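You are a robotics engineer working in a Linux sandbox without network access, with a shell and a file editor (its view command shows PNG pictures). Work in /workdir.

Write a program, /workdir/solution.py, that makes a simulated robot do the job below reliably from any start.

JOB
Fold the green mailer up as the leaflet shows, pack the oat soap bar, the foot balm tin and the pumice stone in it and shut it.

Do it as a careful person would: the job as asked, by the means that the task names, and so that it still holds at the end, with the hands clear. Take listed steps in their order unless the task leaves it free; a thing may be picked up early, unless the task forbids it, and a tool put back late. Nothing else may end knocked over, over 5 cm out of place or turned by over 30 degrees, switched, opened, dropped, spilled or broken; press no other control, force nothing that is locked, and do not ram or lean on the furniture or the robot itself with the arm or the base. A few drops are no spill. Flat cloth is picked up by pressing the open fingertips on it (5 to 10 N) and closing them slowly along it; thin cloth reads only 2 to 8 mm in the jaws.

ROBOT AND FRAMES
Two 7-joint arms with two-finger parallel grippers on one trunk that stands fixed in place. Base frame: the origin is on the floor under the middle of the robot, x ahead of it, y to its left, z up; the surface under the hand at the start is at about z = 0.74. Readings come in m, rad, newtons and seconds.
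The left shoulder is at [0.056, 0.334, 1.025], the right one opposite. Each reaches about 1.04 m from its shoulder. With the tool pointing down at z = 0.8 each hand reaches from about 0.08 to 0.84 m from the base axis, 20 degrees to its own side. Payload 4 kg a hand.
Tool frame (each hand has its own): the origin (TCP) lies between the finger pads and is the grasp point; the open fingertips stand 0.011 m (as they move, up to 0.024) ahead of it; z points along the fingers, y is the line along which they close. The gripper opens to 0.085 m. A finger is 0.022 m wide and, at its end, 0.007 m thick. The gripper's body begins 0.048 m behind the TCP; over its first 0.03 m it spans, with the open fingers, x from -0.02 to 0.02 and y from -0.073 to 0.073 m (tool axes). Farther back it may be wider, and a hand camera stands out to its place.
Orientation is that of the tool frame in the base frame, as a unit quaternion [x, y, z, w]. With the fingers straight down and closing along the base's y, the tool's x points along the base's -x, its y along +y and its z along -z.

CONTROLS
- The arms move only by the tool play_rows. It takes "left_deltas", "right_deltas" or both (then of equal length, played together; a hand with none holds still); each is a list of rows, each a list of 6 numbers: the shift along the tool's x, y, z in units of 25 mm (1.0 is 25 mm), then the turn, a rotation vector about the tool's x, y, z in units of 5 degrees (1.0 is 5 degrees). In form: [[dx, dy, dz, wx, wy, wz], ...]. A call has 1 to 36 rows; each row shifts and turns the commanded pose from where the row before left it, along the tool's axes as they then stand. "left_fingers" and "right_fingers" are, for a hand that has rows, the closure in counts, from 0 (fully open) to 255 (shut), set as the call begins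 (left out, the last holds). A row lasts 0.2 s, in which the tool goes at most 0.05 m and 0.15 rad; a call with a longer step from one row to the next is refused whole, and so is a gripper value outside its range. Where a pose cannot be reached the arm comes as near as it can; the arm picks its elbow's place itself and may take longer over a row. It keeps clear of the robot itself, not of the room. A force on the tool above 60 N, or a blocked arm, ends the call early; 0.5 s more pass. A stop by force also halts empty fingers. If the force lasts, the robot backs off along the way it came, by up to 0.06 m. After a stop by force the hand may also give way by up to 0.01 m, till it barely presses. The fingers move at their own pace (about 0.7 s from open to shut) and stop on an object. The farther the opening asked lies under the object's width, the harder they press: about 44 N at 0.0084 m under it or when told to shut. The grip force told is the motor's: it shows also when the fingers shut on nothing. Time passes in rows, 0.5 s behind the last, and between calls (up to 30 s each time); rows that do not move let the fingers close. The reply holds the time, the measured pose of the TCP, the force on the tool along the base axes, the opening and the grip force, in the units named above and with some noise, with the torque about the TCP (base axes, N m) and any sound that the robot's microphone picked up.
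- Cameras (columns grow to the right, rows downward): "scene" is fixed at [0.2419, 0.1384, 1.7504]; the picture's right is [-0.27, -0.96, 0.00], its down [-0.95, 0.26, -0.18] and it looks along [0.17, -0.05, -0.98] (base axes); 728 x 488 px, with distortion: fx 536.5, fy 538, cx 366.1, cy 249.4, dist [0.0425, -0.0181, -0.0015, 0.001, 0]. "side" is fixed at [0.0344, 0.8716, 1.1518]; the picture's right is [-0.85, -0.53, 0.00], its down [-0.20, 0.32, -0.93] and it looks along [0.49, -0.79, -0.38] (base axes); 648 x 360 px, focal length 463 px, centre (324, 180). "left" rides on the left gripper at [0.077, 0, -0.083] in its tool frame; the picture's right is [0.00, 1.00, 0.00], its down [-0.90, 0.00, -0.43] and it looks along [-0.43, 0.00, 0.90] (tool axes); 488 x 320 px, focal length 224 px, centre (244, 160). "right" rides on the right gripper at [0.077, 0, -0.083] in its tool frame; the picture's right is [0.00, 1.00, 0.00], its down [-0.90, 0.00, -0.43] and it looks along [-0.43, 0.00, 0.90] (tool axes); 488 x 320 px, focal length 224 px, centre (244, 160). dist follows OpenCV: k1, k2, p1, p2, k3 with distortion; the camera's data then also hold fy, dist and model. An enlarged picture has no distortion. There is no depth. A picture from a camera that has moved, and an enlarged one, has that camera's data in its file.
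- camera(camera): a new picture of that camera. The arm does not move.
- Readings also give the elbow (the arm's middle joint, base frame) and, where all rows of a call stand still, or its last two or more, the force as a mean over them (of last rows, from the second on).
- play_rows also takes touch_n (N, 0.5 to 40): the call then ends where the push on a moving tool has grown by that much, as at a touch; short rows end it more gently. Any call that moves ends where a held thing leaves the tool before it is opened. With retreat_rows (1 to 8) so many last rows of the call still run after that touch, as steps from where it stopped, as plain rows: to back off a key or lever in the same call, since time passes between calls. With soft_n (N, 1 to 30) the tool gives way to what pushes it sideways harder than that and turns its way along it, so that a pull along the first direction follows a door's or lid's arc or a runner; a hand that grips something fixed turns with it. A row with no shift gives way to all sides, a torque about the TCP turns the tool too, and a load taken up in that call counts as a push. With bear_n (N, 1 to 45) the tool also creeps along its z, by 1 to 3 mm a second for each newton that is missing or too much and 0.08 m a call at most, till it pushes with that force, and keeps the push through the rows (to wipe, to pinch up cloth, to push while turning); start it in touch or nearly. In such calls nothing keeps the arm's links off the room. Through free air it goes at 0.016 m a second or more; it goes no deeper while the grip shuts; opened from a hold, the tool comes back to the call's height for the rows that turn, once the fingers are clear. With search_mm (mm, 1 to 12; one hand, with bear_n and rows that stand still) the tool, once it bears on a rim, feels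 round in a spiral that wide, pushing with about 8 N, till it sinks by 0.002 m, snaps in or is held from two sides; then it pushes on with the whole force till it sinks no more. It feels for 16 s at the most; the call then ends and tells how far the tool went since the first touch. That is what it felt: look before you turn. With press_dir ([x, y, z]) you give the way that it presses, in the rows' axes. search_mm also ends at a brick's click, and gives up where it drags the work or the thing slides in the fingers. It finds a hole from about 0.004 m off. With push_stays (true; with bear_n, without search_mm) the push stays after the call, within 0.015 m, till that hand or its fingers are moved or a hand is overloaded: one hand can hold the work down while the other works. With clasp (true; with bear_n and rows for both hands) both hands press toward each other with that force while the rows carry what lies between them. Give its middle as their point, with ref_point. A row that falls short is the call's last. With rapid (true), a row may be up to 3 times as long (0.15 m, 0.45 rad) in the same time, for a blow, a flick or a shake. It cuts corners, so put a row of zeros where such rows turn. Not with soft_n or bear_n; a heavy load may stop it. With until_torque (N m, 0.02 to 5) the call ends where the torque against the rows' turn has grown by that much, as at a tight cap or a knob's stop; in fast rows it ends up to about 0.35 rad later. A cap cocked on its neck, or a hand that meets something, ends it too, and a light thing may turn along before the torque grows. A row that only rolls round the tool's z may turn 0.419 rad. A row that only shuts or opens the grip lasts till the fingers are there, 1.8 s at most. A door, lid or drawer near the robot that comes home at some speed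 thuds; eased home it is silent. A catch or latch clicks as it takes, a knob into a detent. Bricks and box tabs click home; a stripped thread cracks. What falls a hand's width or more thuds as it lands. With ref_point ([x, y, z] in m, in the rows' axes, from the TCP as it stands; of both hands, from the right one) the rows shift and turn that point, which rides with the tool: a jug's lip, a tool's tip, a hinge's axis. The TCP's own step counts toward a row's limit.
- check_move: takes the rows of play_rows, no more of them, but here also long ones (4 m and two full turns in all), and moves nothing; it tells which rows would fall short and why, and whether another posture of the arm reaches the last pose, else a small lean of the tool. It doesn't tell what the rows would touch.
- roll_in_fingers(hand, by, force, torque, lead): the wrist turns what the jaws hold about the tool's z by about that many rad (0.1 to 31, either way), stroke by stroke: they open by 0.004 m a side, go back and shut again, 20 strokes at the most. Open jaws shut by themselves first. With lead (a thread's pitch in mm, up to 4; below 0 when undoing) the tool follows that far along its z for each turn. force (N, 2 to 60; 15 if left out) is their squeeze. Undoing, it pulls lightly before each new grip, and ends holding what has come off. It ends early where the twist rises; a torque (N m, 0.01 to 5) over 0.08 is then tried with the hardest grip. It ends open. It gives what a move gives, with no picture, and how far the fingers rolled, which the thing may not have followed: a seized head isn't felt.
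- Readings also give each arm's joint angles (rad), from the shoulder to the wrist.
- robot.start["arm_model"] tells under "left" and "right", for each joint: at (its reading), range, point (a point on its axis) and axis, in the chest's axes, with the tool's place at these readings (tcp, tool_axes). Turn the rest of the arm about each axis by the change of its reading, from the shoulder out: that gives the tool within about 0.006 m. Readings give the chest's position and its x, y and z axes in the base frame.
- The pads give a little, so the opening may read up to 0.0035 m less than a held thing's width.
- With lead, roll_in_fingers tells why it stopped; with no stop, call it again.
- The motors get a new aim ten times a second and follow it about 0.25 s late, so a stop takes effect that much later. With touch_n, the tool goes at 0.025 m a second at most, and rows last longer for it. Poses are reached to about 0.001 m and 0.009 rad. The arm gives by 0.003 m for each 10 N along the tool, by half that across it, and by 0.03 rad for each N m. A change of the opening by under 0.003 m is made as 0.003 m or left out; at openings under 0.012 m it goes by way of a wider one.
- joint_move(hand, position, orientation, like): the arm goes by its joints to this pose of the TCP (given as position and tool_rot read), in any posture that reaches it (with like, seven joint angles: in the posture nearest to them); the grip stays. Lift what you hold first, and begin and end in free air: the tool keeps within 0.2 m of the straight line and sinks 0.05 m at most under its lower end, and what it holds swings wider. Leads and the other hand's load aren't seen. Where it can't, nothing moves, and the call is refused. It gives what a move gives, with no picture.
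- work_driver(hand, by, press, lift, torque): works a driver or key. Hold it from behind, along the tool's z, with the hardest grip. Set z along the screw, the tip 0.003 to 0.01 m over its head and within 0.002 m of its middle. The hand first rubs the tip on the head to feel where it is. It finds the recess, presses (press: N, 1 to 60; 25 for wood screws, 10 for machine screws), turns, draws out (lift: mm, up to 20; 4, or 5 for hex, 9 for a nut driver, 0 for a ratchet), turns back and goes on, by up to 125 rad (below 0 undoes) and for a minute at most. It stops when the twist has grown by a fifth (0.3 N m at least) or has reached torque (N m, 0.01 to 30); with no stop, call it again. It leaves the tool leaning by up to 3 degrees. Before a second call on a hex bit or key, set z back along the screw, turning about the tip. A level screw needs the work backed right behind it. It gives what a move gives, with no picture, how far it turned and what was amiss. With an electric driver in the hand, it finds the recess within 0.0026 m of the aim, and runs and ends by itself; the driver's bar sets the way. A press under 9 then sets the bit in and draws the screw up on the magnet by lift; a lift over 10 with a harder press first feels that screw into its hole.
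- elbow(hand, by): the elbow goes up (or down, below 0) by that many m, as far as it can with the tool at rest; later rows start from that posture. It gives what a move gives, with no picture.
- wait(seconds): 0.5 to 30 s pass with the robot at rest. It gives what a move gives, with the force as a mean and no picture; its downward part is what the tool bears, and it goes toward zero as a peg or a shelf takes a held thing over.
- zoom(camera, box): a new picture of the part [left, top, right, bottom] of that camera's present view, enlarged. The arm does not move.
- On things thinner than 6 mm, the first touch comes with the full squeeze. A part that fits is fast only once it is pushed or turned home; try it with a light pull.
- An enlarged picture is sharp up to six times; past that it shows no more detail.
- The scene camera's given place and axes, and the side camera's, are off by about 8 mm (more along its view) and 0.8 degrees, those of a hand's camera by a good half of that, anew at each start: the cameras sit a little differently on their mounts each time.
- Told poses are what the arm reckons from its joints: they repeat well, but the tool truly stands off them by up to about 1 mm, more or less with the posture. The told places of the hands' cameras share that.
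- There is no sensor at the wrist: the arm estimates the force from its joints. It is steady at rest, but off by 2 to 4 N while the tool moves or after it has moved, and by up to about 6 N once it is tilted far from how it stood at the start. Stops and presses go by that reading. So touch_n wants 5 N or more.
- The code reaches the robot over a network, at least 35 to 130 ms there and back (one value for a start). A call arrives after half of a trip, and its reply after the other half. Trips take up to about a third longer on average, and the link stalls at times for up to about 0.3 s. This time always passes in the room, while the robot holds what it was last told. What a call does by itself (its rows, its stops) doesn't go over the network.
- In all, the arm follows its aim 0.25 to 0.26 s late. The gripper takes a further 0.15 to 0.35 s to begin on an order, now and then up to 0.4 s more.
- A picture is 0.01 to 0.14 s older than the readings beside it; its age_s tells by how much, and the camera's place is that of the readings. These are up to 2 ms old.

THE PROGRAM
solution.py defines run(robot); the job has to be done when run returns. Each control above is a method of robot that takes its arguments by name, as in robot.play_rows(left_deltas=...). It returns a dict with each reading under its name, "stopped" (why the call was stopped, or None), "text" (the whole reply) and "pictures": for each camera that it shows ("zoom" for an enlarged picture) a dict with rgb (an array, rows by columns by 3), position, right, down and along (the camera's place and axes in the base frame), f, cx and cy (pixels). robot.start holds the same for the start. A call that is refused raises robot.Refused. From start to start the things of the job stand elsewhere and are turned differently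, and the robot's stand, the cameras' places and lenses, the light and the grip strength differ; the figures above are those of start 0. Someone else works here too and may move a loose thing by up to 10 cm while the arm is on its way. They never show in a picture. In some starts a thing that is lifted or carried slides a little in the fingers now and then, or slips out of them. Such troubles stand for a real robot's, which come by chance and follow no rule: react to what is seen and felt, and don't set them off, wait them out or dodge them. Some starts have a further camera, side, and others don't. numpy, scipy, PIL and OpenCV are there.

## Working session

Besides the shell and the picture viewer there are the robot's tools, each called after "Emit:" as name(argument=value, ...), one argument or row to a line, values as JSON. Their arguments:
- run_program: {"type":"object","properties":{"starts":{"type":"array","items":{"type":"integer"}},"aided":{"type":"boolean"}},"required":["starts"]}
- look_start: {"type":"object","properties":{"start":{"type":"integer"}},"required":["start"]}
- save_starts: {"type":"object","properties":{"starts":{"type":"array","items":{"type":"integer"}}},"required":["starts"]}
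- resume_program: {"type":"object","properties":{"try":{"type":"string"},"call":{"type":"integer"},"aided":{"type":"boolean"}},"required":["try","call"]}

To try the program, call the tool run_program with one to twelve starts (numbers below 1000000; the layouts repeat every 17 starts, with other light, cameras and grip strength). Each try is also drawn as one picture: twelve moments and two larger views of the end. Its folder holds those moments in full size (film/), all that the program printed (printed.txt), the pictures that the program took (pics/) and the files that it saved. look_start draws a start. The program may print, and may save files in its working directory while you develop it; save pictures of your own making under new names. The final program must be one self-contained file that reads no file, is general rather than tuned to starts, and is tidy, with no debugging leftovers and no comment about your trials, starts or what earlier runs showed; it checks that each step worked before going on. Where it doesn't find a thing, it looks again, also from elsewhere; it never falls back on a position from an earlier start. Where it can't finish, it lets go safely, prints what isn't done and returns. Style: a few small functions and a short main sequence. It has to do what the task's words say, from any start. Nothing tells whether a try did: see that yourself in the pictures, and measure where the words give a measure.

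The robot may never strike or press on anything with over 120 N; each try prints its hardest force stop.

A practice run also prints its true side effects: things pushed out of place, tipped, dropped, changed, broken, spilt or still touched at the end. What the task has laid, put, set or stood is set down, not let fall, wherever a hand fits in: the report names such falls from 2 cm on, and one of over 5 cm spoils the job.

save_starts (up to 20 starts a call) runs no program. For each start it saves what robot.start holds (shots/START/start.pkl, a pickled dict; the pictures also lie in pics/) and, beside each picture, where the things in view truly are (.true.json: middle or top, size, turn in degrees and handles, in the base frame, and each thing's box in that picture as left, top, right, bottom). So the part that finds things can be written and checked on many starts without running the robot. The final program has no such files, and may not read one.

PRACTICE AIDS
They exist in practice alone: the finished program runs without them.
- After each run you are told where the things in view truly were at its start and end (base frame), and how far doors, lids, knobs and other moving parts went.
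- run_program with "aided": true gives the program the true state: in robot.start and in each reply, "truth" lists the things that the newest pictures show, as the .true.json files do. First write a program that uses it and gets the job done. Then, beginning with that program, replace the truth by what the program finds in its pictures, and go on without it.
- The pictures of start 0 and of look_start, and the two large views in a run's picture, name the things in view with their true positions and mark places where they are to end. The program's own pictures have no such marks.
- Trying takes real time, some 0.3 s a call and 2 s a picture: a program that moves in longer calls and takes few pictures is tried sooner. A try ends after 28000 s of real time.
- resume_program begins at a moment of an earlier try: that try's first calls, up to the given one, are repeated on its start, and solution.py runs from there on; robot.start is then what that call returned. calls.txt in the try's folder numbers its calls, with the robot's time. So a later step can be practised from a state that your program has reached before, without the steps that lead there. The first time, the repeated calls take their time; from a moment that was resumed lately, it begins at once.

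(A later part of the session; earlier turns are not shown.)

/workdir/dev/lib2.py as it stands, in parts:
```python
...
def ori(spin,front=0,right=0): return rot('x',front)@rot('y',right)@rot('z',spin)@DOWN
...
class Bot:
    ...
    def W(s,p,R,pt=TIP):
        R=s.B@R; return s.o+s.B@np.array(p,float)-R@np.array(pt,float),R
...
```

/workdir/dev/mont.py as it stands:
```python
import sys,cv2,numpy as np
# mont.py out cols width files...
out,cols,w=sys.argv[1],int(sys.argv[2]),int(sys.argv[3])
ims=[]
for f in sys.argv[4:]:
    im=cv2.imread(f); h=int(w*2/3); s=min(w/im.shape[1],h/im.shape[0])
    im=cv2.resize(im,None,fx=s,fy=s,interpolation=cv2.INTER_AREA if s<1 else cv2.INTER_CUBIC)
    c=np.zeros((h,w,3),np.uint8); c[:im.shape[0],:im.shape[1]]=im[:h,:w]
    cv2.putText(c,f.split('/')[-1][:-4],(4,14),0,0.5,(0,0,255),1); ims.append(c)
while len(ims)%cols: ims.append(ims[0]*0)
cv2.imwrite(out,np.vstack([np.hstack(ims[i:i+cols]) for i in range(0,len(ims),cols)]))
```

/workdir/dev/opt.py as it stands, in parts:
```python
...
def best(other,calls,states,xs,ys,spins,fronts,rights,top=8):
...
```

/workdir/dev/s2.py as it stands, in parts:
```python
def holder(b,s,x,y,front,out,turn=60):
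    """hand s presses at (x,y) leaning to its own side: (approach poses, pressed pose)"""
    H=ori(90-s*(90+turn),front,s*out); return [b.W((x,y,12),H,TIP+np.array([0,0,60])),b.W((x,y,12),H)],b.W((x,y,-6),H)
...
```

```bash
cd /workdir; cat dev/lib2.py; echo ------; cat dev/s1.py; echo ------; cat dev/s2.py; echo ------; cat dev/e.py
```

```text
import numpy as np, cv2, json
from scipy.spatial.transform import Rotation as Rot
np.set_printoptions(precision=1,suppress=True,linewidth=200)
def rot(axis,deg):
    a={'x':[1,0,0],'y':[0,1,0],'z':[0,0,1]}[axis] if isinstance(axis,str) else axis
    return Rot.from_rotvec(np.array(a,float)/np.linalg.norm(a)*np.radians(deg)).as_matrix()
DOWN=np.diag([-1.,1,-1])
sind=lambda a:np.sin(np.radians(a)); cosd=lambda a:np.cos(np.radians(a))
L,R_='left','right'
def tiplen(gap): return 11+np.sqrt(57.5**2-(37-(85-gap)/2)**2)-44
def counts(gap): return int(np.clip(round(255*(1-gap/85)),0,255))
def ori(spin,front=0,right=0): return rot('x',front)@rot('y',right)@rot('z',spin)@DOWN
TIP=(0,0,24.2)
SHORT={'front':'f','back':'b','left':'L','right':'R','wall':'W','ear':'E','outer':'o','inner':'i','top':'t','lid':'lid','wing':'wing','tuck':'tuck','flap':''}
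class Bot:
    def __init__(s,robot):
        s.robot=robot; s.r=robot.start; s.n=0; s.cams={}
        s.cmd={h:s.meas(h) for h in(L,R_)}
        s.T={}; s.o=np.zeros(3); s.B=np.eye(3); s.note(s.r)
    def note(s,r):
        for t in r.get('truth',[]) or []: s.T[t['name'].replace('green mailer ','')]=t
    def call(s,name,**k):
        s.n+=1
        r=getattr(s.robot,name)(**k); s.note(r)
        if 'left_position' in r: s.r=r
        if name not in('zoom','camera'):
            for l in r['text'].split('\n'):
                if not l.startswith(('t:','left_','right_','chest','left joints allow','right joints allow')): print(f'   >{s.n}',l[:250])
        return r
    def frame(s):
        if 'green mailer' not in s.T: s.call('camera',camera='scene')
        t=s.T['green mailer']; s.o=np.array(t['centre'][:2]+[0.74])*1000; s.B=rot('z',t['yaw'])
    def meas(s,h): return np.array(s.r[h+'_position'])*1000, Rot.from_quat(s.r[h+'_tool_rot']).as_matrix()
    def local(s,h,pt=(0,0,0)):
        p,R=s.meas(h); return s.B.T@(p+R@np.array(pt)-s.o)
    def force(s,h): return s.B.T@np.array(s.r.get(h+'_mean force',s.r[h+'_force']))
    def W(s,p,R,pt=TIP):
        R=s.B@R; return s.o+s.B@np.array(p,float)-R@np.array(pt,float),R
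    def up(s,h,d=(0,0,100)): p,R=s.cmd[h]; return p+s.B@np.array(d,float),R
    def rows(s,h,way,step,ang):
        p0,R0=s.cmd[h]; out=[]
        for p1,R1 in way:
            rv=Rot.from_matrix(R0.T@R1).as_rotvec()
            n=max(1,int(np.ceil(max(np.linalg.norm(p1-p0)/step,np.degrees(np.linalg.norm(rv))/ang)-1e-6)))
            R=R0
            for i in range(n):
                out.append([float(v) for v in list(R.T@(p1-p0)/n/25)+list(rv/n/np.radians(5))]); R=R@Rot.from_rotvec(rv/n).as_matrix()
            p0,R0=p1,R1
        s.cmd[h]=(p0,R0)
        return out
    def play(s,left=None,right=None,lg=None,rg=None,step=45,ang=8,still=0,**k):
        rows={}
        for h,w,g in((L,left,lg),(R_,right,rg)):
            if w is not None or g is not None: rows[h]=s.rows(h,w or [s.cmd[h]],step,ang)
        n=max(len(v) for v in rows.values())+still
        for h in rows: rows[h]+=[[0]*6]*(n-len(rows[h]))
        for i in range(0,n,36):
            a={h+'_deltas':v[i:i+36] for h,v in rows.items()}
            for h,g in((L,lg),(R_,rg)):
                if g is not None and i==0: a[h+'_fingers']=counts(g)
            r=s.call('play_rows',**a,**k)
            if r['stopped'] or 'short' in r['text']:
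                for h in rows: s.cmd[h]=s.meas(h)
                break
        if 'bear_n' in k:
            for h in rows: s.cmd[h]=s.meas(h)
        return r
    def go(s,h,way=None,gap=None,**k): return s.play(**{h:way,h[0]+'g':gap},**k)
    def show(s,tag='',*hs):
        o=f"[{s.n}] {s.r['t']:.0f}s {tag}"
        for h in hs:
            g=s.r[h+'_finger_gap']*1000
            o+=f" |{h[0]} tip{s.local(h,(0,0,tiplen(g)))} F{s.force(h).round()} g{g:.0f}/{s.r[h+'_gripper_force']:.0f}"
        print(o,'|',s.angles())
    def joints(s):
        for h in(L,R_): print('   ',h,np.round(s.r[h+'_joint angles'],1),'elbow',np.round(np.array(s.r[h+'_elbow'])*100))
    def angles(s,r=None):
        r=r or s.r; o=[]
        for t in r.get('truth',[]):
            n=t['name'].replace('green mailer ','')
            if 'now' in t and abs(t['now'])>0.9: o.append(''.join(SHORT[w] for w in n.split())+f"={t['now']:.0f}")
            if n=='green mailer': o.append(f"!{(s.B.T@(np.array(t['centre'])*1000-s.o)).round()} {t['yaw']:.0f}"+(f" tilt{t['tilt']}" if t['tilt'] else ''))
        return ' '.join(sorted(o))
    def look(s,cam='side',c=(0,0,40),half=170):
        p=s.robot.start.get('pictures',{}).get(cam)
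        if p is None:
            if cam not in s.cams: s.cams[cam]=s.call('camera',camera=cam)['pictures'][cam]
            p=s.cams[cam]
        d=(s.o+s.B@np.array(c))/1000-p['position']; z=d@p['along']
        u,v=p['cx']+p['f']*(d@p['right'])/z,p['cy']+p['f']*(d@p['down'])/z
        H,W=p['rgb'].shape[:2]; w=min(p['f']*half/1000/z,W/2-1); hh=w*H/W
        u=np.clip(u,w,W-w); v=np.clip(v,hh,H-hh)
        return s.call('zoom',camera=cam,box=[int(u-w),int(v-hh),int(u+w),int(v+hh)])
    def split(s,R,h):
        z=R[:,2]; ax=np.cross([0,0,-1],z); a=np.arctan2(np.linalg.norm(ax),-z[2])
        lv=ax/max(np.linalg.norm(ax),1e-9)*a
        Y=Rot.from_rotvec(-lv).as_matrix()@R@DOWN.T
        lo=-35 if h==L else -305
        return (np.degrees(np.arctan2(Y[1,0],Y[0,0]))-lo)%360+lo,lv
    def sweep(s,h,*poses):
        p0,R0=s.cmd[h]; out=[]
        for p1,R1 in poses:
            y0,l0=s.split(R0,h); y1,l1=s.split(R1,h)
            n=max(1,int(np.ceil(max(np.linalg.norm(p1-p0)/44,(abs(y1-y0)+np.degrees(np.linalg.norm(l1-l0)))/7.9))))
            out+=[(p0+(p1-p0)*t,Rot.from_rotvec(l0+(l1-l0)*t).as_matrix()@rot('z',y0+(y1-y0)*t)@DOWN) for t in np.arange(1,n+1)/n]
            p0,R0=p1,R1
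        return out
class Side:
    """poses at one wall: u outward from its crease, z up, t along it"""
    def __init__(s,b,h,turn,dist,flip=1,t=0): s.b,s.h,s.Q,s.d,s.f,s.t=b,h,rot('z',turn),dist,flip,t
    def __call__(s,u,z,lean,ref,roll=0,yaw=0,t=None):
        R=s.Q@rot('z',yaw)@rot('x',lean)@rot('y',roll)@rot('z',0 if s.f>0 else 180)@DOWN
        return s.b.W(s.Q@[s.t if t is None else t,-s.d-u,z],R,np.array(ref)*[s.f,s.f,1])
def pad(gap,x=0): return (x,-gap/2,tiplen(gap))
NOSE=(0,6.5,24.2)
def chain(lengths,angles):
    k=np.cumsum(angles); return np.array([np.dot(lengths,cosd(k)),np.dot(lengths,sind(k))])
def onwall(a,r): return r*cosd(a)+1.5*sind(a),1.5+r*sind(a)-1.5*cosd(a)
Bot.hint=lambda *a,**k:None
def hand(s): return R_ if s>0 else L
def scoop(b,S,length,pre,rs,lean,G=50):
    """from the table in front of the edge: lift by friction, roll a corner under; returns E(angle,inset,lean,roll)"""
    C=pad(G,9*rs)
    def E(a,pre,lean,roll=24,yaw=2): return S((length-pre)*cosd(a),(length-pre)*sind(a)-1,lean,C,roll*rs,yaw*rs)
    A=lambda z:np.degrees(np.arcsin(z/length))
    return E,[E(0,pre,4,0,-2),E(0,pre,4,0,-2),E(A(6),pre,4,0,-2),E(A(10),pre,4,10,-2),E(A(15),pre,4,24,-2)]
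------
def square_up(b,trials):
    b.frame()
    def P(s,z,t=0):
        B=rot('z',y0+t*(y1-y0)); R=rot('z',-90)@ori(90+30*-s,0,8*s)
        return o0+t*(np.array([400,220,740])-o0)+B@[125*s,0,z]-R@TIP,R
    first=True
    for y1,z,v in trials:
        o0=b.o.copy(); y0=b.T['green mailer']['yaw']
        if first: b.play(left=b.sweep(L,P(-1,100),P(-1,12)),right=b.sweep(R_,P(1,100),P(1,12)),lg=0,rg=0); first=False
        else: b.play(left=[b.up(L,(0,0,14)),P(-1,10)],right=[b.up(R_,(0,0,14)),P(1,10)])
        b.play(left=[P(-1,z)],right=[P(1,z)],step=7)
        n=int(max(abs(y0-y1)/v,np.linalg.norm(o0[:2]-(400,220))/12))+1
        b.play(left=[P(-1,z,t) for t in np.arange(1,n+1)/n],right=[P(1,z,t) for t in np.arange(1,n+1)/n])
        b.frame(); b.show(f'turned {y0} to {y1} z{z} v{v}',L,R_)
def back_lift(b):
    S=Side(b,L,180,54,1,25); G=50; C=pad(G,9)
    H=ori(0,33,20)
    b.play(left=b.sweep(L,b.up(L,(0,0,40)),S(224,80,4,C),S(224,10,4,C)),right=b.sweep(R_,b.up(R_,(0,0,40)),b.W((20,-42,40),H),b.W((20,-42,12),H)),lg=G)
    b.play(left=[S(224,-1.5,4,C,0,-2)],right=[b.W((20,-42,-3),H)],step=5); b.show('down',L,R_)
def back_raise(b):
    b.frame(); S=Side(b,L,180,54,1,25); G=50; C=pad(G,9)
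    def E(a,pre,*k): return S((214.5-pre)*cosd(a),(214.5-pre)*sind(a)-1,k[0],C,*k[1:])
    b.go(L,[E(0,5,4,0,-2),E(0,5,4,0,-2),E(2,5,4,0,-2),E(4,5,4,10,-2),E(7,5,4,24,-2),E(11,3,16,24,0),E(16,1,27,24,2)],step=6,ang=5); b.show('rolled',L)
    b.go(L,[E(a,1+(a-24)/9,27,24,2) for a in (24,30,36,42)],step=25); b.show('42',L); b.look(c=(0,170,100),half=200)
    b.go(L,[E(48,6,28,22,2),E(54,14,30,15,0),E(60,22,30,8,0),E(68,25,25,0,0)],step=25); b.show('68',L)
    b.go(L,[E(a,25,25-(a-68)*.3,0,0) for a in range(76,101,8)],step=30); b.show('100',L,R_)
    b.go(L,[E(a,25,25-(a-68)*.3,0,0) for a in range(108,133,8)],step=30); b.show('132',L,R_); b.look(c=(0,0,100),half=250); b.joints()
    b.go(L,[E(a,25,25-(a-68)*.3,0,0) for a in range(124,80,-6)],step=30); b.show('82',L)
    b.go(L,[E(a,25,25-(a-68)*.3,0,0) for a in range(76,63,-6)]+[E(64,-30,25,0,0)],step=20); b.show('off',L); b.look(c=(0,50,100),half=250)
------
def holder(b,s,x,y,front,out,turn=60):
    """hand s presses at (x,y) leaning to its own side: (approach poses, pressed pose)"""
    H=ori(90-s*(90+turn),front,s*out); return [b.W((x,y,12),H,TIP+np.array([0,0,60])),b.W((x,y,12),H)],b.W((x,y,-6),H)
def front_wall(b):
    b.hint(bW=58,lid=6)
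    S=Side(b,R_,0,54,1,28); G=50; C=pad(G,9); way,press=holder(b,-1,0,25,10,35)
    b.play(left=b.sweep(L,b.W((-30,120,270),ori(180)),b.W((-60,0,230),ori(210,5,-20)),*way),
           right=b.sweep(R_,b.up(R_,(0,-10,30)),S(68,50,4,C),S(68,10,4,C)),lg=0,rg=G)
    b.play(right=[S(68,-1.5,4,C,0,-2)],left=[press],step=5); b.frame(); b.show('down',L,R_); b.joints()
    b.hint('fW RfE LfE')
    E,way=scoop(b,S,58,9,1,40)
    b.go(R_,way+[E(17,9,20,24,0),E(20,9,40)],step=5,ang=6); b.show('rolled',R_)
    b.go(R_,[E(30,11,45),E(42,12,45,16),E(55,12,45,6,0),E(68,12,45,0,0)],step=10); b.show('68',R_)
    b.go(R_,[E(a,12,45,0,0) for a in range(80,131,10)],step=12); b.show('130',R_); b.look(c=(0,-20,60))
    b.go(R_,[E(a,12,45,0,0) for a in range(120,69,-10)]+[E(60,12,45,0,0),E(52,12,45,0,0),E(45,-25,45,0,0)],step=12); b.show('off',R_)
    b.hint(fW=66)
def ears(b,s,first):
    h,g=hand(s),hand(-s); spin=0 if s>0 else 180; n='LR'[s>0]
    for sy in(-1,1):
        def P(x,y,z,out,front=0): return b.W((s*x,sy*y,z),ori(spin,front*(sy>0),s*out))
        b.hint('')
        if sy<0:
            way,press=holder(b,-s,-s*(65 if s>0 else 45),5,15,28)
            b.play(**{h:b.sweep(h,*first[h],P(150,102,40,38),P(116,100,16,38)),g:b.sweep(g,*first[g],*way),h[0]+'g':0,g[0]+'g':0})
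            b.go(g,[press],step=6); b.frame()
        else: b.go(h,b.sweep(h,P(160,-20,80,30),P(170,70,45,38),P(150,102,30,38),P(116,100,16,38)))
        b.show('behind',h)
        b.hint(n+'fb'[sy>0]+'E')
        b.go(h,[P(116,80,16,36),P(114,60,18,30),P(108,42,22,20,5)],step=10); b.show('ear a',h)
        b.go(h,[P(92,30,24,10,10),P(74,31,24,0,15),P(58,43,24,0,15)],step=10); b.show('ear b',h); b.look(c=(s*60,0,50))
        b.go(h,[P(74,31,26,0,15),P(92,24,30,10,15),P(110,5,40,15,15),P(130,0,70,25,10)],step=12); b.show('off',h)
        b.hint(**{n+'fb'[sy>0]+'E':78})
def side_up(b,s,first=None):
    h,g=hand(s),hand(-s); n='LR'[s>0]; G=50; rs=-s; C=pad(G,9*rs)
    S=Side(b,h,90*s,88.3,s,0)
    k={h:b.sweep(h,*(first[h] if first else []),S(130,70,4,C),S(130,10,4,C)),h[0]+'g':G}; way,press=holder(b,-s,-s*20,5,15,25)
    if first: k.update({g:b.sweep(g,*first[g],*way),g[0]+'g':0})
    b.play(**k); b.play(**{h:[S(130,-1.5,4,C,0,-2*rs)],**({g:[press]} if first else {})},step=5); b.frame(); b.show('down',h)
    b.hint(f'{n}oW {n}Wt {n}iW')
    E,way=scoop(b,S,120.2,5,rs,40)
    b.go(h,way+[E(11,4,18,24,0),E(15,2,34)],step=5,ang=6); b.show('rolled',h)
    b.go(h,[E(24,3,40),E(34,6,40),E(44,12,40,16),E(56,16,38,6,0),E(68,18,34,0,0)],step=20); b.show('68',h)
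    b.go(h,[E(a,18,30,0,0) for a in range(80,121,10)],step=20); b.show('120',h); b.look(c=(s*60,0,50))
    b.go(h,[E(a,18,30,0,0) for a in range(110,59,-10)]+[E(52,18,34,0,0),E(45,10,38,0,0),E(42,-25,38,0,0),E(55,-60,30,0,0)],step=20); b.show('off',h)
    b.hint(**{n+'oW':55,n+'iW':5,n+'Wt':5})
------
def run(robot):
    b=Bot(robot); b.frame()
    if hasattr(robot,'dry'): b.play(left=b.sweep(L,b.W((-35,139,229),ori(180,-25))),right=b.sweep(R_,b.W((18,-41,6),ori(0,33,20))),rg=0)
    front_wall(b)
    ears(b,1,{R_:[b.up(R_,(30,-10,10))],L:[b.up(L,(0,0,15))]})
    ears(b,-1,{L:[b.up(L,(-30,-10,50)),b.W((-160,-40,90),ori(200,10,-35))],R_:[b.W((110,-5,100),ori(-30,15,25))]})
    side_up(b,-1)
    side_up(b,1,{R_:[b.up(R_,(20,-10,90))],L:[b.W((-90,0,170),ori(160,15,-25))]})
```

```bash
cd /workdir; cat dev/model.py; echo ------; cat dev/dry.py; echo ------; cat dev/opt.py; echo -----; cat dev/last.sh; ls runs; cat runs/018_start0/calls.txt | cut -c1-150
```

```text
"""offline geometry: gripper point model, blank kinematics, clearance, drawing"""
import numpy as np, cv2
from scipy.spatial import cKDTree
from scipy.spatial.transform import Rotation as Rot
def rot(axis,deg):
    a={'x':[1,0,0],'y':[0,1,0],'z':[0,0,1]}[axis] if isinstance(axis,str) else axis
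    return Rot.from_rotvec(np.array(a,float)/np.linalg.norm(a)*np.radians(deg)).as_matrix()
def tiplen(gap): return 11+np.sqrt(57.5**2-(37-(85-gap)/2)**2)-44
def boxpts(x,y,z,d=4):
    ax=[np.linspace(a,b,max(2,int(abs(b-a)/d)+2)) for a,b in(x,y,z)]
    G=np.stack(np.meshgrid(*ax,indexing='ij'),-1); m=np.ones(G.shape[:3],bool); m[1:-1,1:-1,1:-1]=False
    return G[m]
def bar(a,b,r,w):
    a,b=np.array(a,float),np.array(b,float); l=np.linalg.norm(b-a); e=(b-a)/l
    P=boxpts((-w,w),(-r,r),(-r*.7,l+r*.7)); return np.c_[P[:,0],a+np.outer(P[:,2],e)+np.outer(P[:,1],[e[1],-e[0]])]
def cyl(r,z0,z1):
    a=np.linspace(0,2*np.pi,32); return np.array([(r*np.cos(t),r*np.sin(t),z) for z in np.arange(z0,z1,8) for t in a])
_c={}
def gripper(g):
    g=round(g)
    if g in _c: return _c[g]
    t=tiplen(g); h=g/2; J1=np.array([h+7.3,t-43.5]); J2=J1+[17.9,-3.5]
    q=np.arctan2(37,44)-np.arcsin((37-(85-g)/2)/57.5); J3=np.array([30.6+31.5*np.cos(q)+3.8*np.sin(q),-83+31.5*np.sin(q)-3.8*np.cos(q)])
    half={'pad':boxpts((-11,11),(h,h+6.6),(t-37.5,t),2.5),'fing':boxpts((-7.5,7.5),(h+6.6,h+12.5),(t-42,t-4.5),3),
      'link':np.vstack([bar(J1,J2,6,13),bar(J1,(12.7,-77),6,18)]),'knuck':np.vstack([bar(J2,J3,5.5,13),bar(J3,(30.6,-83),6,10)])}
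    P={k+s:v*[1,m,1] for k,v in half.items() for s,m in(('+',1),('-',-1))}
    P['base']=np.vstack([boxpts((-20,20),(-35,35),(-63,-85),4),boxpts((-30,30),(-42,42),(-85,-110),4),cyl(38,-145,-105)])
    P['wrist']=cyl(42,-330,-145); P['cam']=boxpts((64,96),(-13,13),(-75,-107),4); P['module']=boxpts((35,74),(-45,45),(-138,-160),4)
    P['cube']=boxpts((-35,-62),(-21,21),(-85,-135),4); _c[g]=P; return P
def rc(cx,cy,r,a0,a1): return [(cx+r*np.cos(a),cy+r*np.sin(a)) for a in np.radians(np.linspace(a0,a1,5))]
def rect(x0,x1,y0,y1): return [(x0,y0),(x1,y0),(x1,y1),(x0,y1)]
PAN={'base':(None,None,None,rect(-88.3,88.3,-54.1,54.1)),
 'fW':('base',(0,-54.1),(-1,0,0),rect(-85,85,-112,-54.1)),'bW':('base',(0,54.1),(1,0,0),rect(-85,85,54.1,112)),
 'lid':('bW',(0,112),(1,0,0),rect(-77.2,77.2,112,216.8)),
 'tuck':('lid',(0,216.8),(1,0,0),[(-72.3,216.8),(72.3,216.8)]+rc(50.3,246.5,22,0,90)+rc(-50.3,246.5,22,90,180))}
for n,s in(('R',1),('L',-1)):
    M=lambda P,t=1:[(s*x,t*y) for x,y in P]; ax=(0,-s,0)
    ear=[(85,57),(131,57),(134.5,61),(134.5,94),(110,108.5),(85,110)]
    PAN[n+'fE']=('fW',(85*s,0),ax,M(ear,-1)); PAN[n+'bE']=('bW',(85*s,0),ax,M(ear))
    PAN[n+'oW']=('base',(88.3*s,0),ax,M(rect(88.3,146.2,-55.3,55.3))); PAN[n+'Wt']=(n+'oW',(146.2*s,0),ax,M(rect(146.2,153,-51.3,51.3)))
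    PAN[n+'iW']=(n+'Wt',(153*s,0),ax,M([(153,-51),(208.5,-48.3),(208.5,48.3),(153,51)]))
    PAN[n+'lidwing']=('lid',(77.2*s,0),ax,M([(77.2,114),(86,116),(97,122),(110,136),(125.5,158),(125.5,192.5),(77.2,210)]))
def frames(A):
    F={'base':(np.eye(3),np.zeros(3))}
    for n,(p,c,ax,_) in PAN.items():
        if p: R0,t0=F[p]; R=rot(ax,A.get(n,0)); c=np.r_[c,1.5]; F[n]=(R0@R,t0+R0@(c-R@c))
    return F
def polys(A): return {n:np.c_[PAN[n][3],np.full(len(PAN[n][3]),1.5)]@R.T+t for n,(R,t) in frames(A).items()}
def pdist(P,n,F):
    R,t=F[n]; Q=(P-t)@R; poly=np.array(PAN[n][3],float); q=Q[:,:2]; d=np.full(len(q),1e9); sg=[]
    for a,b in zip(poly,np.roll(poly,-1,0)):
        e=b-a; u=np.clip((q-a)@e/max(e@e,1e-9),0,1); d=np.minimum(d,np.linalg.norm(q-a-u[:,None]*e,axis=1)); sg.append(e[0]*(q-a)[:,1]-e[1]*(q-a)[:,0])
    sg=np.array(sg); d[(sg>=0).all(0)|(sg<=0).all(0)]=0
    return np.hypot(d,Q[:,2]-1.5)-1.5
def place(p,R,g): return {k:v@R.T+p for k,v in gripper(g).items()}
def clear(hands,A,lim=6,only=None):
    """hands: {name:(p,R,gap)} in the box frame"""
    F=frames(A); out=[]; H={h:place(*v) for h,v in hands.items()}
    S={h:(np.array([(P.min(0)+P.max(0))/2 for P in G.values()]),np.array([np.linalg.norm(P.max(0)-P.min(0))/2 for P in G.values()])) for h,G in H.items()}
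    for h,G in H.items():
        if only and h not in only: continue
        ks=list(G); low=G['pad+'][:,2].min()<1 or G['pad-'][:,2].min()<1
        for k,P in G.items():
            if P[:,2].min()<lim and not(k[:3]=='pad' or low and k[:3]=='fin'): out.append(f'{h}.{k}/table {P[:,2].min():.0f}')
        for n in PAN:
            for i in np.nonzero(pdist(S[h][0],n,F)-S[h][1]<lim)[0]:
                k=ks[i]
                if n=='base' and k[:3] in('pad','fin'): continue
                d=pdist(G[k],n,F).min()
                if d<lim: out.append(f'{h}.{k}/{n} {d:.0f}')
    if len(H)==2:
        (a,Ga),(b,Gb)=H.items(); ka,kb=list(Ga),list(Gb); best=(20,)
        D=np.linalg.norm(S[a][0][:,None]-S[b][0],axis=2)-S[a][1][:,None]-S[b][1]
        for i,j in zip(*np.nonzero(D<20)):
            best=min(best,(cKDTree(Ga[ka[i]][::3]).query(Gb[kb[j]][::3],distance_upper_bound=20)[0].min(),ka[i],kb[j]))
        if best[0]<20: out.append(f'** {a}.{best[1]}/{b}.{best[2]} {best[0]:.0f}')
    return out
def draw(hands,A,view,sz=400,sc=1.0,c=(0,0,90)):
    V={'front':np.array([[1,0,0],[0,0,1],[0,-1,0.]]),'side':np.array([[0,1,0],[0,0,1],[1,0,0.]]),'top':np.eye(3),'iso':rot('x',-55)@rot('z',-30)}[view]
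    im=np.full((sz,sz,3),255,np.uint8); pr=lambda P:((np.asarray(P)-c)@V.T*[sc,-sc,1]+[sz/2,sz/2,0])
    for (h,v),col in zip(hands.items(),((200,120,60),(60,90,220))):
        Q=pr(np.vstack(list(place(*v).values()))).astype(int); m=(Q[:,:2]>=0).all(1)&(Q[:,:2]<sz).all(1); im[Q[m,1],Q[m,0]]=col
    for P in polys(A).values(): cv2.polylines(im,[pr(P)[:,:2].astype(np.int32)],True,(0,130,0),1,cv2.LINE_AA)
    return im
------
"""kinematic dry run of solution.py with clearance report: python3 dev/dry.py [first call to report] [calls to draw]"""
import sys,types; sys.path.insert(0,'/workdir/dev')
from model import *
class Fake:
    def __init__(s):
        D=np.diag([-1.,1,-1]); s.P={'left':[np.array([400,420,1030.]),D.copy(),85],'right':[np.array([400,-50,1030.]),D.copy(),85]}
        s.log=[]; s.t=0; s.n=0; s.A={}; s.skip=(); s.start=s.reply(); s.first=int(sys.argv[1]) if len(sys.argv)>1 else 0; s.drw=[int(a) for a in sys.argv[2:]]; s.ims=[]; s.dry=True
    def reply(s):
        r={'text':'t:','stopped':None,'t':s.t,'truth':[{'name':'green mailer','centre':[.4,.22,.741],'yaw':-90,'tilt':0}],'pictures':{}}
        for h,(p,R,g) in s.P.items(): r.update({h+'_position':p/1000,h+'_tool_rot':Rot.from_matrix(R).as_quat(),h+'_finger_gap':g/1000,h+'_force':[0,0,0],h+'_gripper_force':0,h+'_joint angles':[0],h+'_elbow':[0]})
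        return r
    def hands(s):
        B=rot('z',-90); return {h[0].upper():(B.T@(p-[400,220,740]),B.T@R,g) for h,(p,R,g) in s.P.items()}
    def play_rows(s,**k):
        s.n+=1; worst={}
        for h in s.P:
            if h+'_fingers' in k: s.P[h][2]=85*(1-k[h+'_fingers']/255)
        n=len(k.get('left_deltas') or k['right_deltas']); s.t+=.2*n+.6
        for i in range(n):
            for h,v in s.P.items():
                if h+'_deltas' in k:
                    d=np.array(k[h+'_deltas'][i]); v[0]=v[0]+v[1]@d[:3]*25; v[1]=v[1]@Rot.from_rotvec(np.radians(d[3:]*5)).as_matrix()
            s.log.append((s.n,s.hands(),dict(s.A)))
            if s.n>=s.first:
                for o in clear(s.hands(),s.A,4,[h[0].upper() for h in s.P if h+'_deltas' in k]):
                    key,val=o.rsplit(' ',1)
                    if key.split('/')[1] not in s.skip and float(val)<worst.get(key,(99,))[0]: worst[key]=(float(val),i)
        if worst: print(f'  call {s.n}/{n} rows:',', '.join(f'{k} {v[0]:.0f}@{v[1]}' for k,v in worst.items()))
        if s.n in s.drw: s.ims.append(np.vstack([draw(s.hands(),s.A,v) for v in('front','side')]))
        return s.reply()
    def __getattr__(s,n): return lambda **k:s.reply()
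m=types.ModuleType('m'); exec(open('/workdir/solution.py').read(),m.__dict__)
m.Bot.look=lambda *a,**k:None; m.Bot.joints=lambda s:None
f=Fake(); m.Bot.show=lambda s,tag='',*a:f.n>=f.first and print(f'[{f.n}] {f.t:.0f}s {tag}')
def hint(s,skip='',**A): f.A.update(A); f.skip=skip.split()
m.Bot.hint=hint
m.run(f)
if f.ims: cv2.imwrite('/workdir/dev/a.png',np.hstack(f.ims))
import pickle; pickle.dump(f.log,open('/workdir/dev/log.pkl','wb'))
------
"""best holding pose for one hand against the other hand's logged path and some blank states"""
import sys,pickle; sys.path.insert(0,'/workdir/dev')
from model import *
DOWN=np.diag([-1.,1,-1])
def best(other,calls,states,xs,ys,spins,fronts,rights,top=8):
    log=pickle.load(open('/workdir/dev/log.pkl','rb'))
    P=[np.vstack(list(place(*H[other]).values()))[::5] for n,H,A in log if n in calls]
    rng=np.random.default_rng(0); Q=[]
    for A in states:
        for n,(R,t) in frames(A).items():
            poly=np.array(PAN[n][3],np.float32); g=np.mgrid[poly[:,0].min():poly[:,0].max()+.1:4,poly[:,1].min():poly[:,1].max()+.1:4].reshape(2,-1).T
            g=g[[cv2.pointPolygonTest(poly,tuple(map(float,q)),False)>=0 for q in g]]; g=np.c_[g,np.full(len(g),1.5)]@R.T+t; Q.append(g[g[:,2]>4])
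    T1=cKDTree(np.vstack(P)) if P else None; T2=cKDTree(np.vstack(Q)); G=gripper(0); pts=np.vstack(list(G.values()))[::5]; body=pts[:,2]<-20; out=[]
    for x in xs:
      for y in ys:
        for sp in spins:
          for f in fronts:
            for r in rights:
                R=rot('x',f)@rot('y',r)@rot('z',sp)@DOWN; W=(pts-[0,0,24.2])@R.T+[x,y,6]
                d2=min(T2.query(W,distance_upper_bound=40)[0].min(),W[body,2].min()-3,40)
                if d2<4: continue
                d1=min(T1.query(W,distance_upper_bound=60)[0].min(),60) if T1 else 60
                out.append((round(float(min(d1/1.5,d2)),1),round(d1),round(d2),x,y,sp,f,r))
    for o in sorted(out,reverse=True)[:top]: print(o)
-----
#!/bin/bash
# last.sh [cols] [width] [selection regex] : montage of the last run's pictures
d=$(ls -d /workdir/runs/* | tail -1); echo $d
python3 /workdir/dev/mont.py /workdir/dev/a.png ${1:-3} ${2:-600} $(ls $d/pics/*.png | grep -v '/000_' | grep -E "${3:-.}" | tail -${4:-12})
002_start3
003_start3
004_start0
005_start0
006_start0
007_start0
008_start0
009_start0
010_start0
011_start0
012_start0
013_start0
014_start0
015_start0
015_start14
016_start0
017_start0
018_start0
1 2.6 s play_rows
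2 3.8 s play_rows
3 6.0 s play_rows
4 7.1 s play_rows
5 8.1 s play_rows
6 10.1 s play_rows
7 11.2 s play_rows
8 12.2 s play_rows
9 13.4 s play_rows
10 14.5 s play_rows
11 15.7 s play_rows
12 16.7 s play_rows
13 22.1 s play_rows
14 23.3 s play_rows
15 27.8 s play_rows
16 29.4 s play_rows
17 29.5 s camera
18 29.7 s zoom
19 31.6 s play_rows
20 33.1 s play_rows
21 34.6 s play_rows
22 34.7 s zoom
23 37.1 s play_rows
24 39.5 s play_rows
25 39.7 s zoom
```

View /workdir/start0/pics/000_scene.png

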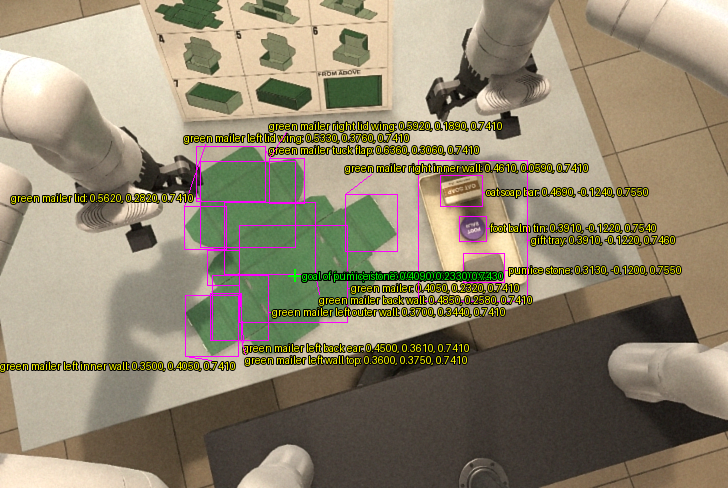

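```bash
cd /workdir; ls start0/pics shots/0 shots/0/pics; ls dev; cat runs/018_start0/printed.txt | tail -30; python3 dev/dry.py 2
```

```text
shots/0:
pics
start.pkl

shots/0/pics:
000_left.json
000_left.png
000_left.true.json
000_right.json
000_right.png
000_right.true.json
000_scene.json
000_scene.png
000_scene.true.json
000_side.json
000_side.png
000_side.true.json

start0/pics:
000_left.json
000_left.png
000_right.json
000_right.png
000_scene.json
000_scene.png
000_side.json
000_side.png
a.png
b.png
dry.py
e.py
e1.py
e2.py
e3.py
e4.py
e5.py
e6.py
e7.py
e8.py
geo.py
last.sh
lib0.py
lib1.py
lib2.py
log.pkl
m1.png
m2.png
maps.png
maps.py
model.py
mont.py
opt.py
rect.png
rect.py
s1.py
s2.py
[1] 28s rolled |l tip[-32.6 235.3  64.1] F[-0.  2. -1.] g50/1 | ![-1. -3.  1.] -91 bW=9 lid=8 tuck=2
[2] 29s 42 |l tip[-33.2 186.6 146.3] F[-1.  2. -2.] g50/1 | ![-1. -3.  2.] -91 bW=26 lid=18 tuck=5
[5] 32s 68 |l tip[-34.3 102.6 184. ] F[-3.  1. -2.] g50/0 | ![-1. -3.  2.] -91 bW=54 lid=17 tuck=4
[6] 33s 100 |l tip[-34.9  -2.9 191.4] F[-1.  2. -0.] g50/1 |r tip[ 17.6 -40.8   6.2] F[ 3. -2. 16.] g0/36 | ![-1. -3.  1.] -91 bW=89 lid=15 tuck=3
[7] 35s 132 |l tip[-35.  -95.6 142.6] F[-0.  7.  0.] g50/2 |r tip[ 17.5 -40.8   6.2] F[ 4. -3. 15.] g0/36 | ![-1. -3.  2.] -91 bW=119 lid=15 tuck=9
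    left [-0.5  0.3 -0.9  2.2  0.3  0.9  1.1] elbow [ 16.  39. 143.]
    right [ 1.2  0.9 -0.2  1.9  1.9  0.6 -1.4] elbow [ 19.  -3. 129.]
[9] 37s 82 |l tip[-34.3  57.3 194.5] F[ 1.  0. -1.] g50/0 | ![-2. -3.  1.] -91 bW=76 lid=8 tuck=2
[10] 40s off |l tip[-34.9 138.9 228.9] F[-1. -0. -4.] g50/0 | ![-2. -3.  1.] -91 bW=56 lid=6 tuck=2
  call 3/4 rows: R.pad+/fW -1@2, R.fing+/fW 4@2
[3] 10s down
[4] 14s rolled
[5] 16s 68
[6] 18s 130
[7] 21s off
  call 9/3 rows: L.fing-/LoW 1@2, L.pad-/LoW 3@2
[9] 25s behind
[10] 27s ear a
[11] 29s ear b
[12] 32s off
[13] 34s behind
[14] 36s ear a
[15] 38s ear b
[16] 41s off
  call 17/14 rows: R.knuck+/RbE 3@11
  call 18/3 rows: R.link+/RfE -1@2, R.knuck+/RbE -1@1, R.link-/RfE 4@2, R.base/RfE -0@2
[18] 46s behind
[19] 48s ear a
  call 20/8 rows: ** L.cam/R.base 19@7
[20] 50s ear b
[21] 53s off
[22] 55s behind
[23] 57s ear a
  call 24/8 rows: ** L.cam/R.cam 12@7
[24] 60s ear b
[25] 62s off
  call 27/3 rows: L.pad-/LiW -1@2, L.fing-/LiW 4@2
[27] 68s down
[28] 72s rolled
[29] 74s 68
[30] 76s 120
[31] 79s off
  call 32/28 rows: R.fing+/RbE 1@0, R.link+/RbE 3@0
  call 33/4 rows: R.pad+/RiW -1@2, L.knuck-/LbE 1@3, R.fing+/RiW 4@2
[33] 87s down
[34] 91s rolled
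[35] 93s 68
  call 36/6 rows: ** L.base/R.pad+ 11@5
[36] 95s 120
[37] 98s off
```

```bash
cd /workdir; cat > /tmp/o.py <<'E'
import sys; sys.path.insert(0,'/workdir/dev')
from opt import *
A=dict(bW=58,lid=6,fW=66,RfE=78,RbE=78)
best('L',range(18,26),[A,dict(A,RfE=60,RbE=60),dict(A,LfE=100,LbE=100)],[20,30,40,50,60],[-10,0,10],[-90,-60,-30,0,30,60,90],[0,10,20],[15,22,30],12)
E
time python3 /tmp/o.py
```

```text
(7.0, 12, 7, 50, -10, -60, 0, 22)
(6.1, 9, 8, 50, 0, -60, 10, 22)
(5.8, 9, 6, 60, 0, -90, 0, 22)
(5.4, 8, 5, 60, 10, 90, 10, 22)
(4.8, 9, 5, 60, 0, 90, 0, 22)
(4.7, 10, 5, 30, -10, -60, 0, 30)
(4.7, 7, 7, 60, 10, 90, 10, 15)
(4.5, 7, 5, 30, 0, -60, 10, 30)
(4.4, 7, 6, 60, 0, -60, 10, 15)
(4.3, 11, 4, 40, 10, -60, 20, 30)
(4.2, 13, 4, 40, 0, -60, 10, 30)
(4.2, 9, 4, 50, 0, 90, 0, 30)
real	0m9.757s
user	0m9.820s
sys	0m0.104s
```

```bash
cd /workdir; python3 - <<'E'
s=open('dev/s2.py').read()
s=s.replace("way,press=holder(b,-s,-s*(65 if s>0 else 45),5,15,28)","way,press=holder(b,-s,-65,5,15,28) if s>0 else holder(b,1,48,-8,2,22)")
s=s.replace("way,press=holder(b,-s,-s*20,5,15,25)","way,press=holder(b,-s,-s*20,0,10,22)")
open('dev/s2.py','w').write(s)
s=open('dev/e.py').read()
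s=s.replace("R_:[b.W((110,-5,100),ori(-30,15,25))]","R_:[b.W((110,-5,110),ori(-30,10,22))]")
open('dev/e.py','w').write(s)
E
cat dev/lib2.py dev/s1.py dev/s2.py dev/e.py > solution.py; python3 dev/dry.py 16 | grep call
```

```text
  call 18/3 rows: R.knuck+/RbE -1@2, R.link+/RfE 2@2
  call 20/8 rows: ** L.cam/R.base 17@7
  call 24/8 rows: ** L.cam/R.base 13@7
  call 25/11 rows: ** L.cam/R.base 15@0
  call 27/3 rows: L.pad-/LiW -1@2, L.fing-/LiW 4@2
  call 33/4 rows: R.pad+/RiW -1@2, R.fing+/RiW 4@2, L.knuck-/LbE 3@3
  call 36/6 rows: ** L.base/R.pad+ 3@5
```

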